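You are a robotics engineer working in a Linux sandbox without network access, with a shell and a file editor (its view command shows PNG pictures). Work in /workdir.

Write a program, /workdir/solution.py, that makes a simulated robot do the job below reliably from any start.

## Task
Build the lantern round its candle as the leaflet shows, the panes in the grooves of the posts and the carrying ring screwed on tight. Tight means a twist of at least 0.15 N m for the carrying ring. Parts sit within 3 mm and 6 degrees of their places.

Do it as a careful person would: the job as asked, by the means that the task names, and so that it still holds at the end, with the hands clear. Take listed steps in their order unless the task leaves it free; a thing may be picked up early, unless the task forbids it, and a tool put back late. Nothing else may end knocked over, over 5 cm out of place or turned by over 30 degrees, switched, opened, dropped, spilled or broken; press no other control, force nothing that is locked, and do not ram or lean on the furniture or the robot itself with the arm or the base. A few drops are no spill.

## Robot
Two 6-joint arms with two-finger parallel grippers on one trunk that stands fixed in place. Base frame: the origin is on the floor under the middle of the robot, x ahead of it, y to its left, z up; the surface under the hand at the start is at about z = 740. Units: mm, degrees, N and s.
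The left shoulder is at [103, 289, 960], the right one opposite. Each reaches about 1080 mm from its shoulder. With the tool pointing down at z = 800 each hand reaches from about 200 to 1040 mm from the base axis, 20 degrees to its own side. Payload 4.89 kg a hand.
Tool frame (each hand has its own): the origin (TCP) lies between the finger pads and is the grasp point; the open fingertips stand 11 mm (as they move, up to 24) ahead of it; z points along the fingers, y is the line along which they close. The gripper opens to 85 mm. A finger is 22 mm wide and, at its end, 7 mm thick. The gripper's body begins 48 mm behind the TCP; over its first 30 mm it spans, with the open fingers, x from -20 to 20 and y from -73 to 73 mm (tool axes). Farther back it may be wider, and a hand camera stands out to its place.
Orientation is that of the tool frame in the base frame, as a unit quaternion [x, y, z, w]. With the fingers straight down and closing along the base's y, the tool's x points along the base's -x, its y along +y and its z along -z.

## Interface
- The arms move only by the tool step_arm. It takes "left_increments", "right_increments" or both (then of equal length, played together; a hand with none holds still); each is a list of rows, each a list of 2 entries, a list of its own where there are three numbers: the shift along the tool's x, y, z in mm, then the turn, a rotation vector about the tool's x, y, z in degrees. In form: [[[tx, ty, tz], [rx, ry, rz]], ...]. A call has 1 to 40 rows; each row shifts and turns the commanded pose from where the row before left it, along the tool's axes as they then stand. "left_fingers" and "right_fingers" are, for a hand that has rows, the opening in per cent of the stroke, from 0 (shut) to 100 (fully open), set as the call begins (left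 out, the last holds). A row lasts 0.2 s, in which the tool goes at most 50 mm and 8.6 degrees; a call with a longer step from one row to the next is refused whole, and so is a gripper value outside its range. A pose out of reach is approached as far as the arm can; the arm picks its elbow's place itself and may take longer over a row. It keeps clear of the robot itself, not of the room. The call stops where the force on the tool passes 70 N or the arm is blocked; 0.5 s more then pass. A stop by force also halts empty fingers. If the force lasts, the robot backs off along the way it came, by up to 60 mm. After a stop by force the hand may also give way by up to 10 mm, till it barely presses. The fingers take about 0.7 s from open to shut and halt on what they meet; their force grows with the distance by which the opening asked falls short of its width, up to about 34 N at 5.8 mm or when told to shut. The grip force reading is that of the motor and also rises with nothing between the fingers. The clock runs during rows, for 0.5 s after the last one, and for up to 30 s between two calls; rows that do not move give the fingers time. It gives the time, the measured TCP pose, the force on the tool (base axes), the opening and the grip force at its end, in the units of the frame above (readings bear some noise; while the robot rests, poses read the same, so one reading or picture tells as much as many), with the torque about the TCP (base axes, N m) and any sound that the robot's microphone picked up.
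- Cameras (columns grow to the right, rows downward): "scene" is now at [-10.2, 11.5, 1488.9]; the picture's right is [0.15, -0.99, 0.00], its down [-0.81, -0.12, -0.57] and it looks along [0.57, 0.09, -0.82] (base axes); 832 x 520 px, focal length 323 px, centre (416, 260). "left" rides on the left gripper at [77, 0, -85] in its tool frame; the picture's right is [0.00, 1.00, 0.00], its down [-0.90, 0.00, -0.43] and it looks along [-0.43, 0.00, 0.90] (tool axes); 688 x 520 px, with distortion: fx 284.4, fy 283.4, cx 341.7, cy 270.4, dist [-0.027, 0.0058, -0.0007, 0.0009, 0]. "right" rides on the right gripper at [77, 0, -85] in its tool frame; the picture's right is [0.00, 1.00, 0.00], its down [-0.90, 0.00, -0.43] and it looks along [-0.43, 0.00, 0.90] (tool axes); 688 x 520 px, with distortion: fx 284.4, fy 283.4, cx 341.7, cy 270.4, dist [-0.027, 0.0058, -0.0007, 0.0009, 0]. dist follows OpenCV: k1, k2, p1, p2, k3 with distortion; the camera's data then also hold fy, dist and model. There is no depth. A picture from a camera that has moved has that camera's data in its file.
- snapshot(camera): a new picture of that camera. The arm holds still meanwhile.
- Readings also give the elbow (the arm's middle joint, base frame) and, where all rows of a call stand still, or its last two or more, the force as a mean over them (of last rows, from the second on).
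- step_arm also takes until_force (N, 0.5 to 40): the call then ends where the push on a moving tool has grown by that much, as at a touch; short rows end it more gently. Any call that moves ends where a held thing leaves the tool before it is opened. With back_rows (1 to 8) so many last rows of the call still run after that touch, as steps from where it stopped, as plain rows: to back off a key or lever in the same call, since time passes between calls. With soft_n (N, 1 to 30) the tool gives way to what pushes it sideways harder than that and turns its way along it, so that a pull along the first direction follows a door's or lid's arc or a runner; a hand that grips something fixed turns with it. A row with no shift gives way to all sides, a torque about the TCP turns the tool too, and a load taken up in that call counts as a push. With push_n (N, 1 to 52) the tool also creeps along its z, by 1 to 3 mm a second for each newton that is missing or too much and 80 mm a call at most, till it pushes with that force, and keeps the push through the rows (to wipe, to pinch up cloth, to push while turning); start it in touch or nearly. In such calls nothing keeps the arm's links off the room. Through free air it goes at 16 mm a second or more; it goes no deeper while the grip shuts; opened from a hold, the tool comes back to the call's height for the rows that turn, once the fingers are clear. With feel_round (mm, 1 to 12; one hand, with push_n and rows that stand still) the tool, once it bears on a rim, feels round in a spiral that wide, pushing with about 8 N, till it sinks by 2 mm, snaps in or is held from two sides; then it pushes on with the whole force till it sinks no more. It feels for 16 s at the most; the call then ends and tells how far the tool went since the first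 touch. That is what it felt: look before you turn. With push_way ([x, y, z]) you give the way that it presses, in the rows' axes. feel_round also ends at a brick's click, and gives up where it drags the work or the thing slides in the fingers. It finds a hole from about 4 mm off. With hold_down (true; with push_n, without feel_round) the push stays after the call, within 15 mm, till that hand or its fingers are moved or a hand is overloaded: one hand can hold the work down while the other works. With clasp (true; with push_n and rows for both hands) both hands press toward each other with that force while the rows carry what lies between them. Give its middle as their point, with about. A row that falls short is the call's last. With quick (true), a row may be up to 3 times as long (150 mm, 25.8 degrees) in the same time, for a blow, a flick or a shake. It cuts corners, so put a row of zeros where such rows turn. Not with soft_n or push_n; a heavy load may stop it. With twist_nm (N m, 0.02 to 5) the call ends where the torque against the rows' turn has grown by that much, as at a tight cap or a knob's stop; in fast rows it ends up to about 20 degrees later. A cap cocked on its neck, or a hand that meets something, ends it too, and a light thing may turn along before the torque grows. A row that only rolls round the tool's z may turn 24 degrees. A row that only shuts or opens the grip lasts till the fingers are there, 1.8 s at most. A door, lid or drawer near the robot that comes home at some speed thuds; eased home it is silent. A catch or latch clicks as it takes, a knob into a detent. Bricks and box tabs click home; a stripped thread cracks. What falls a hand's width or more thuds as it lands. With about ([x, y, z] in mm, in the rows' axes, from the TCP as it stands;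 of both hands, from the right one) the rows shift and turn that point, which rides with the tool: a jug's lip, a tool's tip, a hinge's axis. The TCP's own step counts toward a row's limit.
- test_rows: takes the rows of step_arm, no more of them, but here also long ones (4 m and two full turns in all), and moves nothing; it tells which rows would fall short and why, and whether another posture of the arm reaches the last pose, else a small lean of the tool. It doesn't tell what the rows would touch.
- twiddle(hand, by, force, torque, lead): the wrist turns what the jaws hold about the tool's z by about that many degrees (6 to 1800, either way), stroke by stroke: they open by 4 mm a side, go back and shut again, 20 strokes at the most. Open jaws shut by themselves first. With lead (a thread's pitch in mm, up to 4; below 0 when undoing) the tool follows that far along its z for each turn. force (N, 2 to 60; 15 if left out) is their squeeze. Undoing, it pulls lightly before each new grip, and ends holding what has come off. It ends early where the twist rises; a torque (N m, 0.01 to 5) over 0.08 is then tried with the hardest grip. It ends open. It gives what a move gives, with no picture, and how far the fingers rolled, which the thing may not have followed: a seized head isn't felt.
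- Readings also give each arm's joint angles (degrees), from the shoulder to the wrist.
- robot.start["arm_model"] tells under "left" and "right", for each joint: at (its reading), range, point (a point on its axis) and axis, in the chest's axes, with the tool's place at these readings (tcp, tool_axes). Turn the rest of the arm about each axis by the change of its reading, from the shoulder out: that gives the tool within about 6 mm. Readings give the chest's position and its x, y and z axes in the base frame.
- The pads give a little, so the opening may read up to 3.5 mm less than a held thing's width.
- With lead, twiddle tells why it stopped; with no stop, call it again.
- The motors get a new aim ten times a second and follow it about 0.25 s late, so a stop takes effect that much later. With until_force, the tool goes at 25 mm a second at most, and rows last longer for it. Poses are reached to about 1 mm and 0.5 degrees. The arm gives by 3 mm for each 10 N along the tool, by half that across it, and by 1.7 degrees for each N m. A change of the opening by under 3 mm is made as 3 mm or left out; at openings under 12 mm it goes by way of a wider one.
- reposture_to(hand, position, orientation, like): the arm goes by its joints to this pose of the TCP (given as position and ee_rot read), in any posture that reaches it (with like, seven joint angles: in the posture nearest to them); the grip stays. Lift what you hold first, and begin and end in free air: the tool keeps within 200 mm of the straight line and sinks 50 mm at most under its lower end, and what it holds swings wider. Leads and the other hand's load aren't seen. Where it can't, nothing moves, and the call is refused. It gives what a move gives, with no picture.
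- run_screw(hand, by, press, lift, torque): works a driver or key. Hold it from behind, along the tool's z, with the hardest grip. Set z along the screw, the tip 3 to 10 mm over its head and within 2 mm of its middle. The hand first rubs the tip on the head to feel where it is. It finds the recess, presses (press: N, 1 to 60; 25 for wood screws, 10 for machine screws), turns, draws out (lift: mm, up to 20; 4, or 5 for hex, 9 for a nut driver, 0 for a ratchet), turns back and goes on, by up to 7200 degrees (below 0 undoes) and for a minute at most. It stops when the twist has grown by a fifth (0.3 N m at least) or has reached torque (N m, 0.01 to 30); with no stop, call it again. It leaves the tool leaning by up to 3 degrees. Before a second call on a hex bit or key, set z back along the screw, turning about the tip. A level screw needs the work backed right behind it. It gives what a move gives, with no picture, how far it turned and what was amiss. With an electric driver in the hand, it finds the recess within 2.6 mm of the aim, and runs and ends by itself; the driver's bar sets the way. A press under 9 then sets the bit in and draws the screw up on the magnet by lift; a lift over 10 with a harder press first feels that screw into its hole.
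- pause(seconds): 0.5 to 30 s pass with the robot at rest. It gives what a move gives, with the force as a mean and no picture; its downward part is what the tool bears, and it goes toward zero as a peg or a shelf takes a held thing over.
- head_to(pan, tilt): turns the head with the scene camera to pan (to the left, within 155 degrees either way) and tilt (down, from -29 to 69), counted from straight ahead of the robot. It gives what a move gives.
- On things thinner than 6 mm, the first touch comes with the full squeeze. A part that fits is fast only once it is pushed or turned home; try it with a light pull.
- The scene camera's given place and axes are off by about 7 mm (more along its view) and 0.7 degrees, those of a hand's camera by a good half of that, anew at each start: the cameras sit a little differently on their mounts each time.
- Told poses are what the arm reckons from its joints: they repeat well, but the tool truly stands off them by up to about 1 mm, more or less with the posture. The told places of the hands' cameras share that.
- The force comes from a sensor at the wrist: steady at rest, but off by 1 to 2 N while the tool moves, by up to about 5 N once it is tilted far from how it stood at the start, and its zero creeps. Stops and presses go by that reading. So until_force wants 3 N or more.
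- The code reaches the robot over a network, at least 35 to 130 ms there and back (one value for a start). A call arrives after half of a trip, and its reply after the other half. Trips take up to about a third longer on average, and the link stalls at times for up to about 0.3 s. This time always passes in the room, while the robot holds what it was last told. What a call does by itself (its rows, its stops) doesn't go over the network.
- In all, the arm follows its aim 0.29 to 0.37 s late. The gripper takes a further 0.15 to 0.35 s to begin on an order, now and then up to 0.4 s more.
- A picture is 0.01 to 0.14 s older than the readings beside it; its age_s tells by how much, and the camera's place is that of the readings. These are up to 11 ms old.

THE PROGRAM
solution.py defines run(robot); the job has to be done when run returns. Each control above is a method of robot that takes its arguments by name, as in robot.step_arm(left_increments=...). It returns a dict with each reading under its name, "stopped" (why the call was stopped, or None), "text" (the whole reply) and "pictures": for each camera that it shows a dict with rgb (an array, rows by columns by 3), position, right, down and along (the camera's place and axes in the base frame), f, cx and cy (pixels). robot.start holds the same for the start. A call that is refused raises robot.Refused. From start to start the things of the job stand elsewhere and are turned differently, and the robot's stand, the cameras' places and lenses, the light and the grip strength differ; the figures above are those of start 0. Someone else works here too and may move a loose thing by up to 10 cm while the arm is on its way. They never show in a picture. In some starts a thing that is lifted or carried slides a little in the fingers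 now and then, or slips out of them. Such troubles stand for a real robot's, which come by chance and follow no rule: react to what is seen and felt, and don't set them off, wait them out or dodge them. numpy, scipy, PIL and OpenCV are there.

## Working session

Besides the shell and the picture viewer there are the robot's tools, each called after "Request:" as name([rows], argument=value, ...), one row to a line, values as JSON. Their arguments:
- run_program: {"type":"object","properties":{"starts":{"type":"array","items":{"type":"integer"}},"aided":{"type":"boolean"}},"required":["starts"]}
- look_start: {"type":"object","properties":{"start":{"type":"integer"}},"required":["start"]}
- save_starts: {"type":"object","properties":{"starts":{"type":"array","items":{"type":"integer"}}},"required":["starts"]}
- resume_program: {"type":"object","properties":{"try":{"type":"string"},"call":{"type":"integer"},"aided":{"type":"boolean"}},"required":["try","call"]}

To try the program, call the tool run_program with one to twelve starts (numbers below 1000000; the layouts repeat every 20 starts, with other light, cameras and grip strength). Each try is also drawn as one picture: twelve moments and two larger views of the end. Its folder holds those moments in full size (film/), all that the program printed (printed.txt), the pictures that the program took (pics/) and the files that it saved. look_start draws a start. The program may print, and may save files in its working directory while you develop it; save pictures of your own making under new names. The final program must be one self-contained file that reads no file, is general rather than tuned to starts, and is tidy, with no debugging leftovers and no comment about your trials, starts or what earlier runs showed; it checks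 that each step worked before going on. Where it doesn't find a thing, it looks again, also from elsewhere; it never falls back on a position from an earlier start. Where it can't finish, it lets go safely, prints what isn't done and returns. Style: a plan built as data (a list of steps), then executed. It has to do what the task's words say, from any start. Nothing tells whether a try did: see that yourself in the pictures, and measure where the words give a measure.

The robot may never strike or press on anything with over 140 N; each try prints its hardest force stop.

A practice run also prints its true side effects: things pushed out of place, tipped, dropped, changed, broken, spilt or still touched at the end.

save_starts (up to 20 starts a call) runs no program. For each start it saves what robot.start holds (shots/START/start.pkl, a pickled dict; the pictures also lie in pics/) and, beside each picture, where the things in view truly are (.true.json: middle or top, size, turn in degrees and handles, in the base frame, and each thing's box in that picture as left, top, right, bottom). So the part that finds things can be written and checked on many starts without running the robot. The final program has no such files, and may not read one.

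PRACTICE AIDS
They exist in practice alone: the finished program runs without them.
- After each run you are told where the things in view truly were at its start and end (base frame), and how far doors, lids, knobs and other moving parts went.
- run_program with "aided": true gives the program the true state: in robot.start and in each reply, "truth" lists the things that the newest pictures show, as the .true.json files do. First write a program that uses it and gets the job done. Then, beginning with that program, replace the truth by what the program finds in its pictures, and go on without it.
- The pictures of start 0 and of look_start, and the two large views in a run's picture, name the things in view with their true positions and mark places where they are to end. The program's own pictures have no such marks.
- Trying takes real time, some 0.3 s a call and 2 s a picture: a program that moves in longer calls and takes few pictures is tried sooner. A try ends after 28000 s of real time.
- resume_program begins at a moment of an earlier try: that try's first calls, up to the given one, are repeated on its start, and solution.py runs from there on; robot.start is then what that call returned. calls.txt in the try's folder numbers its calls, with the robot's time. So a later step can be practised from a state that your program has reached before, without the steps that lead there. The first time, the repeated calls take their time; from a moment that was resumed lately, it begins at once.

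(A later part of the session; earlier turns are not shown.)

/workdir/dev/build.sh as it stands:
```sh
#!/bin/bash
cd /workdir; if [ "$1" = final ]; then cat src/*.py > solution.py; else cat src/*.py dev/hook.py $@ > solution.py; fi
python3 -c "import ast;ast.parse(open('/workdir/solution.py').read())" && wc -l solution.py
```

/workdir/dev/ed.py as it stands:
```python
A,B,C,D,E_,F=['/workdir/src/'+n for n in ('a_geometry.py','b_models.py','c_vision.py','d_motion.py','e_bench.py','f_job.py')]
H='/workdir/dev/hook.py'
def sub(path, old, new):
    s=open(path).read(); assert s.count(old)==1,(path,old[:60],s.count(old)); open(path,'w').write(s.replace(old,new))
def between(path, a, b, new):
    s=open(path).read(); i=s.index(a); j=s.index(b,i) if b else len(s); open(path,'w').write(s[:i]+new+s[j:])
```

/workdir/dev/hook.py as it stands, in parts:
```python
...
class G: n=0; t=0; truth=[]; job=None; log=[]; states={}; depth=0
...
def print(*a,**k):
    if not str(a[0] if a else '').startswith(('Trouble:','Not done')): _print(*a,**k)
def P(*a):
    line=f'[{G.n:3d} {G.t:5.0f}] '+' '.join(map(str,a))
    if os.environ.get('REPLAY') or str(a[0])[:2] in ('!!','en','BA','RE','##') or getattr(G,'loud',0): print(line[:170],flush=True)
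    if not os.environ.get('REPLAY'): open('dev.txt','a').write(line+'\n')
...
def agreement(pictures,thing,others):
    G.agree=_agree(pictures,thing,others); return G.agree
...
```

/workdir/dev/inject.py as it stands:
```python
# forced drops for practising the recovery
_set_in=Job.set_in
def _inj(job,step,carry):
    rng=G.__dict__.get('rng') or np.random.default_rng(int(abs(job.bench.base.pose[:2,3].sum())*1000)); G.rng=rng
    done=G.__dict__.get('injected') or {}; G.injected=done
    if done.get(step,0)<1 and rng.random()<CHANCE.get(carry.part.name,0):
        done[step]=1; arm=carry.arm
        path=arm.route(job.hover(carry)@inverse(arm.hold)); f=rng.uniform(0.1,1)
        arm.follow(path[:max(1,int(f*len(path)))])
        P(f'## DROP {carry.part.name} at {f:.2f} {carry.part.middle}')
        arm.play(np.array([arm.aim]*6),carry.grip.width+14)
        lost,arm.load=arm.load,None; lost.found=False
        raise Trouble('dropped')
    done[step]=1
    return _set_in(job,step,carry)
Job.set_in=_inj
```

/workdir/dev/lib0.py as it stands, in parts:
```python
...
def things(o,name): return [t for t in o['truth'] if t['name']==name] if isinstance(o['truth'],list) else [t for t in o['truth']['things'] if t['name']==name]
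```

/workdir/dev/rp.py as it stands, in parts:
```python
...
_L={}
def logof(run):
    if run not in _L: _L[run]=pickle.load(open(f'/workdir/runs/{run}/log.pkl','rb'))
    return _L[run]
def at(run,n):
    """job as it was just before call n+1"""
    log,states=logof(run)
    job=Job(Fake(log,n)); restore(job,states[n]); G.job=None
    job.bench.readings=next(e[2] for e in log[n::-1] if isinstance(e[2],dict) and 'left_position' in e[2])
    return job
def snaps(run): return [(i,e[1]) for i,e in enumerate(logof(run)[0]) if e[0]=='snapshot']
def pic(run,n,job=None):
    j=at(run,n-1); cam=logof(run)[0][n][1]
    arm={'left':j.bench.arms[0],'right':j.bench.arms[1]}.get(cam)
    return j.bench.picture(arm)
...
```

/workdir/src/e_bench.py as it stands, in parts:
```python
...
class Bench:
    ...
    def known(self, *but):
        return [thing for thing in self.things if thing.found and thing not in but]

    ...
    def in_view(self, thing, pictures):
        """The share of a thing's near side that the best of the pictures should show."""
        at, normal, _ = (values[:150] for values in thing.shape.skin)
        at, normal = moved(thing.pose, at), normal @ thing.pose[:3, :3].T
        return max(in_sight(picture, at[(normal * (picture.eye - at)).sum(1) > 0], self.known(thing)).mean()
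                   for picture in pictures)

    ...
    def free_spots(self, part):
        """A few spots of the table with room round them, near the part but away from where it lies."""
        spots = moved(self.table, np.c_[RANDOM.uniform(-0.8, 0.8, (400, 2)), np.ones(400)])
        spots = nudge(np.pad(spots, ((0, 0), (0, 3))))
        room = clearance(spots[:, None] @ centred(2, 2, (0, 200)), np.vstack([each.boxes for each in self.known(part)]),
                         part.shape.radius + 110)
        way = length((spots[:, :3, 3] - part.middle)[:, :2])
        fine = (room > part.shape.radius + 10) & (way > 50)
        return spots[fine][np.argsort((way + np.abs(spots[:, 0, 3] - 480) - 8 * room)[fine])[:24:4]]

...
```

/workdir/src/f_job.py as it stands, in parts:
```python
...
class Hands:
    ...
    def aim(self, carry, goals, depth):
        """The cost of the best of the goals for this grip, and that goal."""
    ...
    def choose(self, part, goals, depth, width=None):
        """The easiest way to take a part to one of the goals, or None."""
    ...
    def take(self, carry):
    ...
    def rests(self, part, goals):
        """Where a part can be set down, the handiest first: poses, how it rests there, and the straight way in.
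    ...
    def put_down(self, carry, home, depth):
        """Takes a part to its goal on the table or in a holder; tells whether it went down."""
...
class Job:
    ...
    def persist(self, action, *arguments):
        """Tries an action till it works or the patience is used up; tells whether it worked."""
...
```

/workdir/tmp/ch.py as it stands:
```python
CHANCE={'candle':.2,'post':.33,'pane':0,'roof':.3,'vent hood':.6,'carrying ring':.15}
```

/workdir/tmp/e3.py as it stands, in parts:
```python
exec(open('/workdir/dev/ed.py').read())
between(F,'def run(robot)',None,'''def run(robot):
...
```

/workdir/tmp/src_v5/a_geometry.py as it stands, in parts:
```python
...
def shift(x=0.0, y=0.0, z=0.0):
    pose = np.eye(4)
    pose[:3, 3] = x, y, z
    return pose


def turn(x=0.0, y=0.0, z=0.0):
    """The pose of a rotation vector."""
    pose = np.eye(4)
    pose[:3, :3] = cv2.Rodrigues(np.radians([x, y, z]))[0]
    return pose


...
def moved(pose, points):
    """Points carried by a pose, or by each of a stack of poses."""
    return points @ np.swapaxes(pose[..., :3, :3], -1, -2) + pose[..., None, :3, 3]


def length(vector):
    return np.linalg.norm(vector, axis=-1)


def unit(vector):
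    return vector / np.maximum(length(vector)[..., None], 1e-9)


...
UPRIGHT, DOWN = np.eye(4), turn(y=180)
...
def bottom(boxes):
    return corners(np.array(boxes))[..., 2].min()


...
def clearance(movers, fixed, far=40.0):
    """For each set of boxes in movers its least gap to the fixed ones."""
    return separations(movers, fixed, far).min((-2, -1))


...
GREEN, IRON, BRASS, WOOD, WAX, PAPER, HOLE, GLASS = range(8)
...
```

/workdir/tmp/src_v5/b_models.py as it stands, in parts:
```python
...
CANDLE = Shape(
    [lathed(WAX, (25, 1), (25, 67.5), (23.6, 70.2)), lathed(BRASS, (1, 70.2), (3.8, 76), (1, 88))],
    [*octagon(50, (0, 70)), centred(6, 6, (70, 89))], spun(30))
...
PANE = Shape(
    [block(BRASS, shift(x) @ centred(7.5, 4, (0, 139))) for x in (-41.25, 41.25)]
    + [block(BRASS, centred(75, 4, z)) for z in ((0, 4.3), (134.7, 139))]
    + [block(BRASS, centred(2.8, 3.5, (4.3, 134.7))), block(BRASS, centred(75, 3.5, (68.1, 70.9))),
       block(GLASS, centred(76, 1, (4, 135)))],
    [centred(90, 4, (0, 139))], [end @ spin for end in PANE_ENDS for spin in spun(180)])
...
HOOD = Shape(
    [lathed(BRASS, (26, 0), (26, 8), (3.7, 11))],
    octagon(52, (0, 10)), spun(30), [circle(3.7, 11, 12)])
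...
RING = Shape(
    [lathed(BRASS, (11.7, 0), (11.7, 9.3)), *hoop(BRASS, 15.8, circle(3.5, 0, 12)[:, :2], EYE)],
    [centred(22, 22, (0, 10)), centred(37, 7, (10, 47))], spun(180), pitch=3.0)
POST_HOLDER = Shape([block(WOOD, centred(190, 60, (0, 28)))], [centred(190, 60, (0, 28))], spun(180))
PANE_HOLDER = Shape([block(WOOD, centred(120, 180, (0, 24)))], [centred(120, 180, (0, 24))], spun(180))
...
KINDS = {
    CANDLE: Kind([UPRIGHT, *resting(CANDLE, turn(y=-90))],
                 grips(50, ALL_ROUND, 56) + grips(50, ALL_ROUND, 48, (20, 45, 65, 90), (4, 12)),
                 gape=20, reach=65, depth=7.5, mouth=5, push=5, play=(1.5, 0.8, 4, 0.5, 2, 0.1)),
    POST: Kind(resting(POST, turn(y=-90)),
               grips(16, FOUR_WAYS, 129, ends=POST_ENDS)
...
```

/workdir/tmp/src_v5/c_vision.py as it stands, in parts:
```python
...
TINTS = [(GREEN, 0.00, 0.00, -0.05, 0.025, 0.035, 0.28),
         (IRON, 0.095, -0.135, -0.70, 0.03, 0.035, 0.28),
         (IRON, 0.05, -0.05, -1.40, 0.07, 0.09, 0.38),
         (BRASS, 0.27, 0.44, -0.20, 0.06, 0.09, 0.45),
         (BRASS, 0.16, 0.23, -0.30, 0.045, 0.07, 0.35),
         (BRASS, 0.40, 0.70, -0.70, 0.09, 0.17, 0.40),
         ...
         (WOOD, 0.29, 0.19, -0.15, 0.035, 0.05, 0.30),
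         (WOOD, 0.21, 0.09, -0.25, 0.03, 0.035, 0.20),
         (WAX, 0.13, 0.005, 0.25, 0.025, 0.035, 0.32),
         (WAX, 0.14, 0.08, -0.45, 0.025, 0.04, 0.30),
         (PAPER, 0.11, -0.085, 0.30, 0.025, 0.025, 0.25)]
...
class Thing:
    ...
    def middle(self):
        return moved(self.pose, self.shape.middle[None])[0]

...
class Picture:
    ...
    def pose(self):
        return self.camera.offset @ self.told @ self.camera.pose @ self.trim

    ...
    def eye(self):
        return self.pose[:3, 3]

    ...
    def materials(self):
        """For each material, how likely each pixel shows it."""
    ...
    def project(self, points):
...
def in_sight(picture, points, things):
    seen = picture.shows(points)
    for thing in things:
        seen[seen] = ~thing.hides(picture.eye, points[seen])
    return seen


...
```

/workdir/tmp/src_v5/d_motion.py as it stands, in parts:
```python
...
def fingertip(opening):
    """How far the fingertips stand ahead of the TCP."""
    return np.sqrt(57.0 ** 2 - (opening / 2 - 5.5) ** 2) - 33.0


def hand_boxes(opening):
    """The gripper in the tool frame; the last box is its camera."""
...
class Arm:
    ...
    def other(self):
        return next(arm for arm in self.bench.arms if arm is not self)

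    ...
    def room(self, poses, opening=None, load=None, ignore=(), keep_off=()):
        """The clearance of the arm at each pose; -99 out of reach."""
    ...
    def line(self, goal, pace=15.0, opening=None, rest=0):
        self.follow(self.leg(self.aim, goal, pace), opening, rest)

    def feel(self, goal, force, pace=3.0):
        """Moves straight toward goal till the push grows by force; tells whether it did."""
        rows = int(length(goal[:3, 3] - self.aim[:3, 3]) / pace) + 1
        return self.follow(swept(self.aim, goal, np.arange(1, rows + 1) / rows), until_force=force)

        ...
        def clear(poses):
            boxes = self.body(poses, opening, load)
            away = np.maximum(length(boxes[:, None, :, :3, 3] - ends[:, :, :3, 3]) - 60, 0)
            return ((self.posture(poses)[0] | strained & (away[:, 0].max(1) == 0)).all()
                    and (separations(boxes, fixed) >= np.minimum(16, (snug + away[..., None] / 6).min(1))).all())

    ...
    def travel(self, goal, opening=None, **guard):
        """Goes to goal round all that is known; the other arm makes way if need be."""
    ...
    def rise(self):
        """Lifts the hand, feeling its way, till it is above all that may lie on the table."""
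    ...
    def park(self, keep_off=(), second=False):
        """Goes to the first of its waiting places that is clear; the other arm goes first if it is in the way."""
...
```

Request:
run_program(starts=[3], aided=true)

```text
start 3: the program ran to its end; ended at 96 s after 36 calls; force stops 0; side effects: none; picture: runs/040_start3/film.png
truly, at the start (base frame, mm): battery candle middle [703.0, -157.0, 784.0], turned -94.0 degrees; corner post middle [457.0, 228.0, 838.0], turned -77.0 degrees; corner post middle [468.0, 182.0, 838.0], turned -77.0 degrees; corner post middle [479.0, 135.0, 838.0], turned -77.0 degrees; corner post middle [490.0, 88.0, 838.0], turned -77.0 degrees; framed pane middle [628.0, 234.0, 818.0], turned -8.0 degrees; framed pane middle [623.0, 196.0, 818.0], turned -8.0 degrees; framed pane middle [616.0, 147.0, 818.0], turned -8.0 degrees; framed pane middle [611.0, 109.0, 818.0], turned -8.0 degrees; lantern roof middle [564.0, -493.0, 778.0], turned 30.0 degrees; vent hood middle [421.0, -127.0, 745.0], turned 133.0 degrees; carrying ring middle [456.0, -302.0, 748.0], turned 54.0 degrees; pane holder middle [620.0, 172.0, 752.0], turned -98.0 degrees; post holder middle [473.0, 158.0, 754.0], turned -77.0 degrees; lantern base middle [590.0, -100.0, 757.0], turned -90.0 degrees; leaflet middle [897.0, -408.0, 873.0], turned -99.0 degrees
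truly, at the end (base frame, mm): battery candle middle [703.0, -157.0, 784.0], turned -94.0 degrees; corner post middle [457.0, 228.0, 838.0], turned -77.0 degrees; corner post middle [468.0, 182.0, 838.0], turned -77.0 degrees; corner post middle [479.0, 135.0, 838.0], turned -77.0 degrees; corner post middle [490.0, 88.0, 838.0], turned -77.0 degrees; framed pane middle [628.0, 234.0, 818.0], turned -8.0 degrees; framed pane middle [623.0, 196.0, 818.0], turned -8.0 degrees; framed pane middle [616.0, 147.0, 818.0], turned -8.0 degrees; framed pane middle [611.0, 109.0, 818.0], turned -8.0 degrees; lantern roof middle [564.0, -493.0, 778.0], turned 30.0 degrees; vent hood middle [421.0, -127.0, 745.0], turned 133.0 degrees; carrying ring middle [456.0, -302.0, 748.0], turned 54.0 degrees; pane holder middle [620.0, 172.0, 752.0], turned -98.0 degrees; post holder middle [473.0, 158.0, 754.0], turned -77.0 degrees; lantern base middle [590.0, -100.0, 757.0], turned -90.0 degrees
[ 18    43] cal left [-1.7 -0.5  3.  -0.2  0.5  0.1] base [ 590.8 -100.   739.3    0.1    0.1    0. ]
[ 33    77] cal right [-1.1  1.4 -1.8 -0.1 -0.3  0.4] base [589.8 -99.2 742.1   0.1   0.    0. ]
[ 33    77] locate pane holder True 1p [635.2 172.9 752.7] z.z=1.00 true [620.0, 172.0, 752.0] tilt 0 d=[15.2  0.9  0.7]
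[ 33    77] survey head [ 1.1 -6.4  2.8 -0.3  0.1  0.2] table [ 365.5 -778.1  715.7] [1076.8  579.6  740.7] leaflet [ 901.3 -407.4  740.5   -0.2    0.8   -9.4]
[ 34    92] take left pane cost 0 tool tilt 0
[ 36    96] locate pane holder True 1p [620.1 172.6 752.7] z.z=1.00 true [620.0, 172.0, 752.0] tilt 0 d=[0.1 0.6 0.7]
[ 36    96] !! sight: Trouble the pane has moved
Traceback (most recent call last):
  File "solution.py", line 2156, in run
    try: (globals().get('dev_run') or _run)(Rec(robot))
         ~~~~~~~~~~~~~~~~~~~~~~~~~~~~~~~~~~^^^^^^^^^^^^
  File "solution.py", line 2180, in dev_run
    carry.arm.other.park(); h.take(carry); arm=carry.arm
                            ~~~~~~^^^^^^^
  File "solution.py", line 1621, in take
    self.grasp(carry)
    ~~~~~~~~~~^^^^^^^
  File "solution.py", line 2087, in g
    try: r=f(*a,**k)
           ~^^^^^^^^
  File "solution.py", line 1599, in grasp
    self.approach(carry)
    ~~~~~~~~~~~~~^^^^^^^
  File "solution.py", line 1582, in approach
    self.sight(part, [above])
    ~~~~~~~~~~^^^^^^^^^^^^^^^
  File "solution.py", line 2087, in g
    try: r=f(*a,**k)
           ~^^^^^^^^
  File "solution.py", line 1570, in sight
    raise Trouble(f'the {part.name} has moved')
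<run_path>.Trouble: the pane has moved
[ 36    96] end; placed 0 real 115 cpu 33
```

```bash
cd /workdir; cat > tmp/v4.py <<'E'
exec(open('/workdir/dev/rp.py').read())
rows=[]
for run in sorted(os.path.basename(d) for d in glob.glob('runs/03[128]_start*')):
    log,states=logof(run)
    n_end=max(states); 
    # true-ish holder poses: last belief; use only runs in which they did not move
    jl=at(run,min(n_end,200)); 
    for n,cam in snaps(run):
        if not 40<n<230 or cam=='scene' or n%3: continue
        j=at(run,n-1); p=pic(run,n)
        for h,hl in zip(j.bench.holders.values(),jl.bench.holders.values()):
            if length(h.middle-hl.middle)>2: continue
            a,nr,_=h.shape.skin; keep=(np.abs(nr[:,2])<.1)&(np.abs(a[:,2]-13)<7); a,nr=moved(h.pose,a[keep]),nr[keep]@h.pose[:3,:3].T
            s=(nr*unit(p.eye-a)).sum(1)>0.35
            s[s]=in_sight(p,a[s],j.bench.known())
            if s.sum()<5: continue
            c,r=p.project(a[s]).round().astype(int).T
            t=np.log((p.rgb[r,c]+8)/p.table_colour)
            rows.append(np.c_[t[:,0]-t[:,1],t[:,1]-t[:,2],t.mean(1),p.materials[WOOD,r,c]])
    _L.clear()
X=np.vstack(rows); np.save('tmp/wood.npy',X); print(len(X))
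np.set_printoptions(precision=3)
for lo in np.arange(-1.3,0.4,.15):
    s=(X[:,2]>=lo)&(X[:,2]<lo+.15)&(X[:,0]>.12)
    if s.sum()>20: print(round(lo,2),s.sum(),np.percentile(X[s,0],[10,50,90]),np.percentile(X[s,1],[10,50,90]),X[s,3].mean().round(2))
E
time python3 tmp/v4.py
```

```text
15332
-1.15 113 [0.214 0.261 0.294] [0.15  0.254 0.316] 0.19
-1.0 968 [0.225 0.26  0.297] [0.196 0.259 0.307] 0.25
-0.85 3174 [0.238 0.269 0.301] [0.211 0.252 0.292] 0.4
-0.7 3614 [0.244 0.277 0.302] [0.187 0.236 0.274] 0.62
-0.55 3967 [0.253 0.281 0.303] [0.176 0.219 0.259] 0.8
-0.4 3041 [0.258 0.28  0.3  ] [0.181 0.215 0.247] 0.88
-0.25 309 [0.209 0.276 0.293] [0.12  0.203 0.227] 0.86
0.05 51 [0.159 0.271 0.286] [0.01  0.153 0.174] 0.66
0.2 34 [0.171 0.253 0.266] [0.028 0.139 0.154] 0.74
real	1m21.266s
user	1m11.085s
sys	0m2.647s
```

```bash
cd /workdir; cat > tmp/v4.py <<'E'
exec(open('/workdir/dev/rp.py').read())
NEW=(WOOD, 0.275, 0.25, -0.80, 0.028, 0.04, 0.20)
res={}
for run in sorted(os.path.basename(d) for d in glob.glob('runs/03[18]_start*')):
    for n,cam in snaps(run):
        if not 34<n<330 or n%4: continue
        j=at(run,n-1); b=j.bench
        vals=[]
        for extra in (0,1):
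            if extra: TINTS.append(NEW)
            p=pic(run,n); p.materials
            vals.append({i:agreement([p],t,b.known()) for i,t in enumerate(b.things) if t.found and t.shape in (HOOD,RING,PANE,POST_HOLDER,PANE_HOLDER,CANDLE) and b.in_view(t,[p])>.4})
            if extra: TINTS.pop()
        for i in vals[0]:
            if i in vals[1] and vals[0][i].outline>.5: res.setdefault(b.things[i].name,[]).append((vals[0][i].colours,vals[1][i].colours,vals[0][i].outline,vals[1][i].outline))
    _L.clear()
np.set_printoptions(precision=3)
for k,v in res.items():
    v=np.array(v); print(k,len(v),v.mean(0),'p5',np.percentile(v,5,axis=0),'worst change',(v[:,1]-v[:,0]).min().round(3))
E
time python3 tmp/v4.py
```

```text
pane holder 156 [0.844 0.858 0.851 0.852] p5 [0.745 0.78  0.606 0.603] worst change -0.026
candle 134 [0.87  0.87  0.9   0.901] p5 [0.786 0.784 0.62  0.636] worst change -0.027
carrying ring 125 [0.949 0.947 0.748 0.749] p5 [0.896 0.895 0.557 0.558] worst change -0.052
vent hood 99 [0.959 0.958 0.914 0.914] p5 [0.836 0.843 0.654 0.654] worst change -0.029
post holder 146 [0.865 0.885 0.904 0.905] p5 [0.644 0.766 0.649 0.644] worst change -0.025
pane 226 [0.739 0.716 0.8   0.8  ] p5 [0.419 0.41  0.525 0.525] worst change -0.093
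real	2m39.951s
user	2m31.325s
sys	0m1.378s
```

```bash
cd /workdir; sed -i 's/^NEW=.*/NEW=(WOOD, 0.28, 0.245, -0.80, 0.02, 0.03, 0.16)/' tmp/v4.py; python3 tmp/v4.py
```

```text
pane holder 156 [0.844 0.852 0.851 0.851] p5 [0.745 0.763 0.606 0.606] worst change -0.029
candle 134 [0.87 0.87 0.9  0.9 ] p5 [0.786 0.784 0.62  0.63 ] worst change -0.027
carrying ring 125 [0.949 0.949 0.748 0.748] p5 [0.896 0.899 0.557 0.557] worst change -0.019
vent hood 99 [0.959 0.959 0.914 0.914] p5 [0.836 0.847 0.654 0.654] worst change -0.015
post holder 146 [0.865 0.876 0.904 0.904] p5 [0.644 0.711 0.649 0.648] worst change -0.026
pane 226 [0.739 0.733 0.8   0.8  ] p5 [0.419 0.424 0.525 0.525] worst change -0.044
```

```bash
cd /workdir; cat > tmp/e.py <<'E'
exec(open('/workdir/dev/ed.py').read())
sub(C,'''         (WOOD, 0.21, 0.09, -0.25, 0.03, 0.035, 0.20),
''','''         (WOOD, 0.21, 0.09, -0.25, 0.03, 0.035, 0.20),
         (WOOD, 0.28, 0.245, -0.80, 0.02, 0.03, 0.16),
''')
sub('/workdir/tmp/x.py','carry.arm.other.park(); h.take(carry);','carry.arm.other.park(); job.persist(h.take,carry);')
E
python3 tmp/e.py; dev/build.sh tmp/x.py
```

```text
2205 solution.py
```

Request:
run_program(starts=[3], aided=true)

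```text
start 3: the program ran to its end; ended at 145 s after 56 calls; force stops 0; side effects: none; picture: runs/041_start3/film.png
truly, at the start (base frame, mm): battery candle middle [703.0, -157.0, 784.0], turned -94.0 degrees; corner post middle [457.0, 228.0, 838.0], turned -77.0 degrees; corner post middle [468.0, 182.0, 838.0], turned -77.0 degrees; corner post middle [479.0, 135.0, 838.0], turned -77.0 degrees; corner post middle [490.0, 88.0, 838.0], turned -77.0 degrees; framed pane middle [628.0, 234.0, 818.0], turned -8.0 degrees; framed pane middle [623.0, 196.0, 818.0], turned -8.0 degrees; framed pane middle [616.0, 147.0, 818.0], turned -8.0 degrees; framed pane middle [611.0, 109.0, 818.0], turned -8.0 degrees; lantern roof middle [564.0, -493.0, 778.0], turned 30.0 degrees; vent hood middle [421.0, -127.0, 745.0], turned 133.0 degrees; carrying ring middle [456.0, -302.0, 748.0], turned 54.0 degrees; pane holder middle [620.0, 172.0, 752.0], turned -98.0 degrees; post holder middle [473.0, 158.0, 754.0], turned -77.0 degrees; lantern base middle [590.0, -100.0, 757.0], turned -90.0 degrees; leaflet middle [897.0, -408.0, 873.0], turned -99.0 degrees
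truly, at the end (base frame, mm): battery candle middle [703.0, -157.0, 784.0], turned -94.0 degrees; corner post middle [457.0, 228.0, 838.0], turned -77.0 degrees; corner post middle [468.0, 182.0, 838.0], turned -77.0 degrees; corner post middle [479.0, 135.0, 838.0], turned -77.0 degrees; corner post middle [490.0, 88.0, 838.0], turned -77.0 degrees; framed pane middle [628.0, 234.0, 818.0], turned -8.0 degrees; framed pane middle [623.0, 196.0, 818.0], turned -8.0 degrees; framed pane middle [616.0, 147.0, 818.0], turned -8.0 degrees; framed pane middle [905.0, 41.0, 742.0], turned 0.0 degrees; lantern roof middle [564.0, -493.0, 778.0], turned 30.0 degrees; vent hood middle [421.0, -127.0, 745.0], turned 133.0 degrees; carrying ring middle [456.0, -302.0, 748.0], turned 54.0 degrees; pane holder middle [620.0, 172.0, 752.0], turned -98.0 degrees; lantern base middle [590.0, -100.0, 757.0], turned -90.0 degrees; post holder middle [473.0, 158.0, 754.0], turned -77.0 degrees
[ 18    42] cal left [-1.8 -0.4  3.  -0.2  0.5  0.1] base [590.8 -99.9 739.4   0.    0.1   0. ]
[ 33    76] cal right [-1.3  1.2 -1.8 -0.1 -0.3  0.4] base [589.8 -99.2 742.1   0.1   0.1  -0. ]
[ 33    76]  cand pane holder 1p tumbled=False 0.62/0.58/0.33 [620. 173. 814.] 1.00 | 0.56/0.56/0.36 [611. 168. 814.] 1.00
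[ 33    76] survey head [ 0.4 -4.9  3.3 -0.2  0.1  0.3] table [ 365.7 -777.7  715.7] [1077.5  579.4  740.7] leaflet [ 901.6 -407.8  740.5   -0.3    0.8   -9.5]
[ 34    95] take left pane cost 0 tool tilt 0
[ 36    98] sight 0.74/0.85/0.51 [612.4 109.9 818.2] tilt 2.5 true [611.0, 109.0, 818.0] tilt 3 d=[1.4 0.9 0.2]
[ 38   103] sight 0.82/0.88/0.59 [612.5 109.8 818.2] tilt 2.4 true [611.0, 109.0, 818.0] tilt 3 d=[1.5 0.8 0.2]
[ 41   110] held 4.0 F 35.6 [ 0.2  0.   0.4  0.  -0.3  0. ]
[ 46   127] hunt pane from [901.7  25.9 813.2]
[ 52   134]  cand pane 3p tumbled=False 0.82/1.00/0.82 [905.  42. 743.] 0.00
[ 56   145] ## hunted pane 0.83/0.99/0.83 [905.2  41.6 742.7] z.z=-0.00 in None true [905.0, 41.0, 742.0] tilt 90 d=[0.2 0.6 0.7]
[ 56   145] flat? -0.9999999902209652 [905.2  41.6 742.7]
[ 56   145] !! travel: Trouble the left arm finds no clear way
Traceback (most recent call last):
  File "solution.py", line 1075, in travel
    path = self.route(goal, opening)
  File "solution.py", line 1070, in route
    raise Trouble(f'the {self.name} arm finds no clear way')
<run_path>.Trouble: the left arm finds no clear way

During handling of the above exception, another exception occurred:

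Traceback (most recent call last):
  File "solution.py", line 2157, in run
    try: (globals().get('dev_run') or _run)(Rec(robot))
         ~~~~~~~~~~~~~~~~~~~~~~~~~~~~~~~~~~^^^^^^^^^^^^
  File "solution.py", line 2190, in dev_run
    arm.travel(tool@shift(z=-70),width+14)
    ~~~~~~~~~~^^^^^^^^^^^^^^^^^^^^^^^^^^^^
  File "solution.py", line 2088, in g
    try: r=f(*a,**k)
           ~^^^^^^^^
  File "solution.py", line 1078, in travel
    path = self.route(goal, opening)
  File "solution.py", line 1070, in route
    raise Trouble(f'the {self.name} arm finds no clear way')
<run_path>.Trouble: the left arm finds no clear way
[ 56   145] end; placed 0 real 199 cpu 41
```

```bash
cd /workdir; cat > tmp/e.py <<'E'
exec(open('/workdir/dev/ed.py').read())
sub(E_,"        fine = (room > part.shape.radius + 10) & (way > 50)\n","        fine = (room > part.shape.radius + 10) & (way > 50) & (length(spots[:, :2, 3]) < 800)\n")
E
python3 tmp/e.py; dev/build.sh tmp/x.py
```

```text
2205 solution.py
```

Request:
run_program(starts=[3], aided=true)

```text
start 3: the program ran to its end; ended at 197 s after 81 calls; force stops 0; side effects: none; picture: runs/042_start3/film.png
truly, at the start (base frame, mm): battery candle middle [703.0, -157.0, 784.0], turned -94.0 degrees; corner post middle [457.0, 228.0, 838.0], turned -77.0 degrees; corner post middle [468.0, 182.0, 838.0], turned -77.0 degrees; corner post middle [479.0, 135.0, 838.0], turned -77.0 degrees; corner post middle [490.0, 88.0, 838.0], turned -77.0 degrees; framed pane middle [628.0, 234.0, 818.0], turned -8.0 degrees; framed pane middle [623.0, 196.0, 818.0], turned -8.0 degrees; framed pane middle [616.0, 147.0, 818.0], turned -8.0 degrees; framed pane middle [611.0, 109.0, 818.0], turned -8.0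 degrees; lantern roof middle [564.0, -493.0, 778.0], turned 30.0 degrees; vent hood middle [421.0, -127.0, 745.0], turned 133.0 degrees; carrying ring middle [456.0, -302.0, 748.0], turned 54.0 degrees; pane holder middle [620.0, 172.0, 752.0], turned -98.0 degrees; post holder middle [473.0, 158.0, 754.0], turned -77.0 degrees; lantern base middle [590.0, -100.0, 757.0], turned -90.0 degrees; leaflet middle [897.0, -408.0, 873.0], turned -99.0 degrees
truly, at the end (base frame, mm): battery candle middle [703.0, -157.0, 784.0], turned -94.0 degrees; corner post middle [457.0, 228.0, 838.0], turned -77.0 degrees; corner post middle [468.0, 182.0, 838.0], turned -77.0 degrees; corner post middle [479.0, 135.0, 838.0], turned -77.0 degrees; corner post middle [490.0, 88.0, 838.0], turned -77.0 degrees; framed pane middle [628.0, 234.0, 818.0], turned -8.0 degrees; framed pane middle [623.0, 196.0, 818.0], turned -8.0 degrees; framed pane middle [616.0, 147.0, 818.0], turned -8.0 degrees; framed pane middle [672.0, 385.0, 742.0], turned 0.0 degrees; lantern roof middle [564.0, -493.0, 778.0], turned 30.0 degrees; vent hood middle [421.0, -127.0, 745.0], turned 133.0 degrees; carrying ring middle [456.0, -302.0, 748.0], turned 54.0 degrees; pane holder middle [620.0, 172.0, 752.0], turned -98.0 degrees; post holder middle [473.0, 158.0, 754.0], turned -77.0 degrees
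[ 18    42] cal left [-1.7 -0.5  3.1 -0.2  0.5  0.1] base [590.8 -99.9 739.2   0.    0.1   0. ]
[ 33    76] cal right [-1.   1.2 -1.7 -0.1 -0.3  0.5] base [589.8 -99.1 742.    0.1   0.   -0.1]
[ 33    76] locate pane holder True 1p [620.4 172.5 752.6] z.z=1.00 true [620.0, 172.0, 752.0] tilt 0 d=[0.4 0.5 0.6]
[ 33    76] survey head [ 0.6 -6.5  2.6 -0.3  0.1  0.3] table [ 365.5 -777.8  715.6] [1076.9  580.1  740.6] leaflet [ 901.  -407.9  740.4   -0.3    0.7   -9.5]
[ 34    90] take left pane cost 0 tool tilt 0
[ 36    94] sight 0.70/0.81/0.49 [612.1 109.9 818. ] tilt 2.4 true [611.0, 109.0, 818.0] tilt 3 d=[1.1 0.9 0. ]
[ 38    98] sight 0.79/0.81/0.56 [611.8 110.  818.1] tilt 2.4 true [611.0, 109.0, 818.0] tilt 3 d=[0.8 1.  0.1]
[ 42   107] held 4.0 F 34.5 [0.6 0.  0.8 0.  0.2 0. ]
[ 47   128] hunt pane from [671.8 393.7 813.4]
[ 53   140]  cand pane 3p tumbled=False 0.80/0.98/0.79 [671. 386. 743.] -0.00
[ 57   152] ## hunted pane 0.82/0.99/0.82 [671.3 385.5 742.6] z.z=0.00 in None true [671.0, 385.0, 742.0] tilt 90 d=[0.3 0.5 0.6]
[ 57   152] flat? 0.9999999965819383 [671.3 385.5 742.6]
[ 59   158] sight 0.92/1.00/0.85 [671.8 385.3 742.6] tilt 90.0 true [671.0, 385.0, 742.0] tilt 90 d=[0.8 0.3 0.6]
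[ 61   164] feel touch z 768.6 left 7.7 F [-0.3  0.6  0.9]
[ 61   164] bar touch at [ 0.2 -0.3 -1.7] tip 3.965615541558577
[ 62   165] opening 0.0 [-0.1  0.5  0.8]
[ 64   169] lifted 0.0 [-0.3  0.   0.3] [ 0. -0. -0.]
[ 71   178] sight 0.94/0.99/0.84 [670.9 385.5 742.6] tilt 90.0 true [671.0, 385.0, 742.0] tilt 90 d=[-0.1  0.5  0.6]
[ 73   184] feel touch z 768.5 left 7.5 F [-0.5 -0.2  1.6]
[ 73   184] side touch at [ 0.6 -0.5 -1.4] tip 4.103597885171894
[ 74   185] opening 0.0 [-0.8 -0.1  0.9]
[ 76   190] lifted 0.0 [-0.3 -0.4 -0.4] [ 0.1 -0.1 -0. ]
[ 81   197] end; placed 0 real 256 cpu 41
```

```bash
cd /workdir; cat > dev/cramp.py <<'E'
# pushes the ring against a wall of the lantern before its step
_do=Job.do
def _cramp(job,step):
    if step.screwed and not getattr(G,'cramped',0):
        b,h=job.bench,job.hands; part=next(t for t in b.things if t.shape is RING)
        rng=np.random.default_rng(int(abs(b.base.pose[:2,3].sum())*1000))
        for _ in range(200):
            wall=b.base.pose@turn(z=90*rng.integers(4))@shift(66,rng.uniform(-30,30),0); wall[2,3]=b.level
            stage=wall@shift(110)@turn(z=rng.choice([90,-90])+rng.uniform(-15,15))@shift(24)@KINDS[RING].rests[1]
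            if clearance((stage@RING.boxes)[None],np.vstack([t.boxes for t in b.known(part)]))[0]<35: continue
            carry=h.choose(part,stage@RING.alike,8)
            if not carry: continue
            far=110-19-rng.uniform(6,16)
            opts=[(arm,wall@shift(110+19+12,0,2.5)@turn(z=f)@DOWN@turn(y=s*45)@shift(11*s,0,-fingertip(14))) for arm in b.arms for f,s in ((0,1),(180,-1))]
            lane=shift(*-wall[:3,0]*(far+6))
            opts=[(a,t) for a,t in opts if a.room(np.array([t@shift(z=-40),t,lane@t]),14,ignore=[part,a.other]).min()>2.5]
            if opts: break
        else:
            G.cramped=1; P('## no cramp'); return _do(job,step)
        h.put_down(carry,Thing('x',RING),8); G.cramped=1
        arm,tool=opts[0]
        arm.travel(tool@shift(z=-40),14); arm.line(tool); arm.feel(lane@tool,6,5.); arm.line(arm.aim@shift(z=-60))
        part.pose=lane@part.pose; part.found=False; P('## cramped',part.middle); arm.rise()
    return _do(job,step)
Job.do=_cramp
E
echo "CHANCE={'candle':.15,'post':.15,'pane':0,'roof':.15,'vent hood':.4,'carrying ring':.0}" > tmp/ch.py; dev/build.sh dev/inject.py tmp/ch.py dev/cramp.py
cat > tmp/v5.py <<'E'
exec(open('/workdir/dev/rp.py').read())
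wall=np.eye(4)
for f,s in ((0,1),(180,-1)):
    t=wall@turn(z=f)@DOWN@turn(y=s*45)@shift(11*s,0,-fingertip(14)); print(t[:3,2].round(2).tolist(),bottom(t@hand_boxes(14)[:1]))
print(moved(shift(24)@KINDS[RING].rests[1],RING.middle[None]))
E
python3 tmp/v5.py
```

```text
2214 solution.py
[-0.71, 0.0, -0.71] 0.0
[-0.71, 0.0, -0.71] 0.0
[[0.4 0.  8.2]]
```

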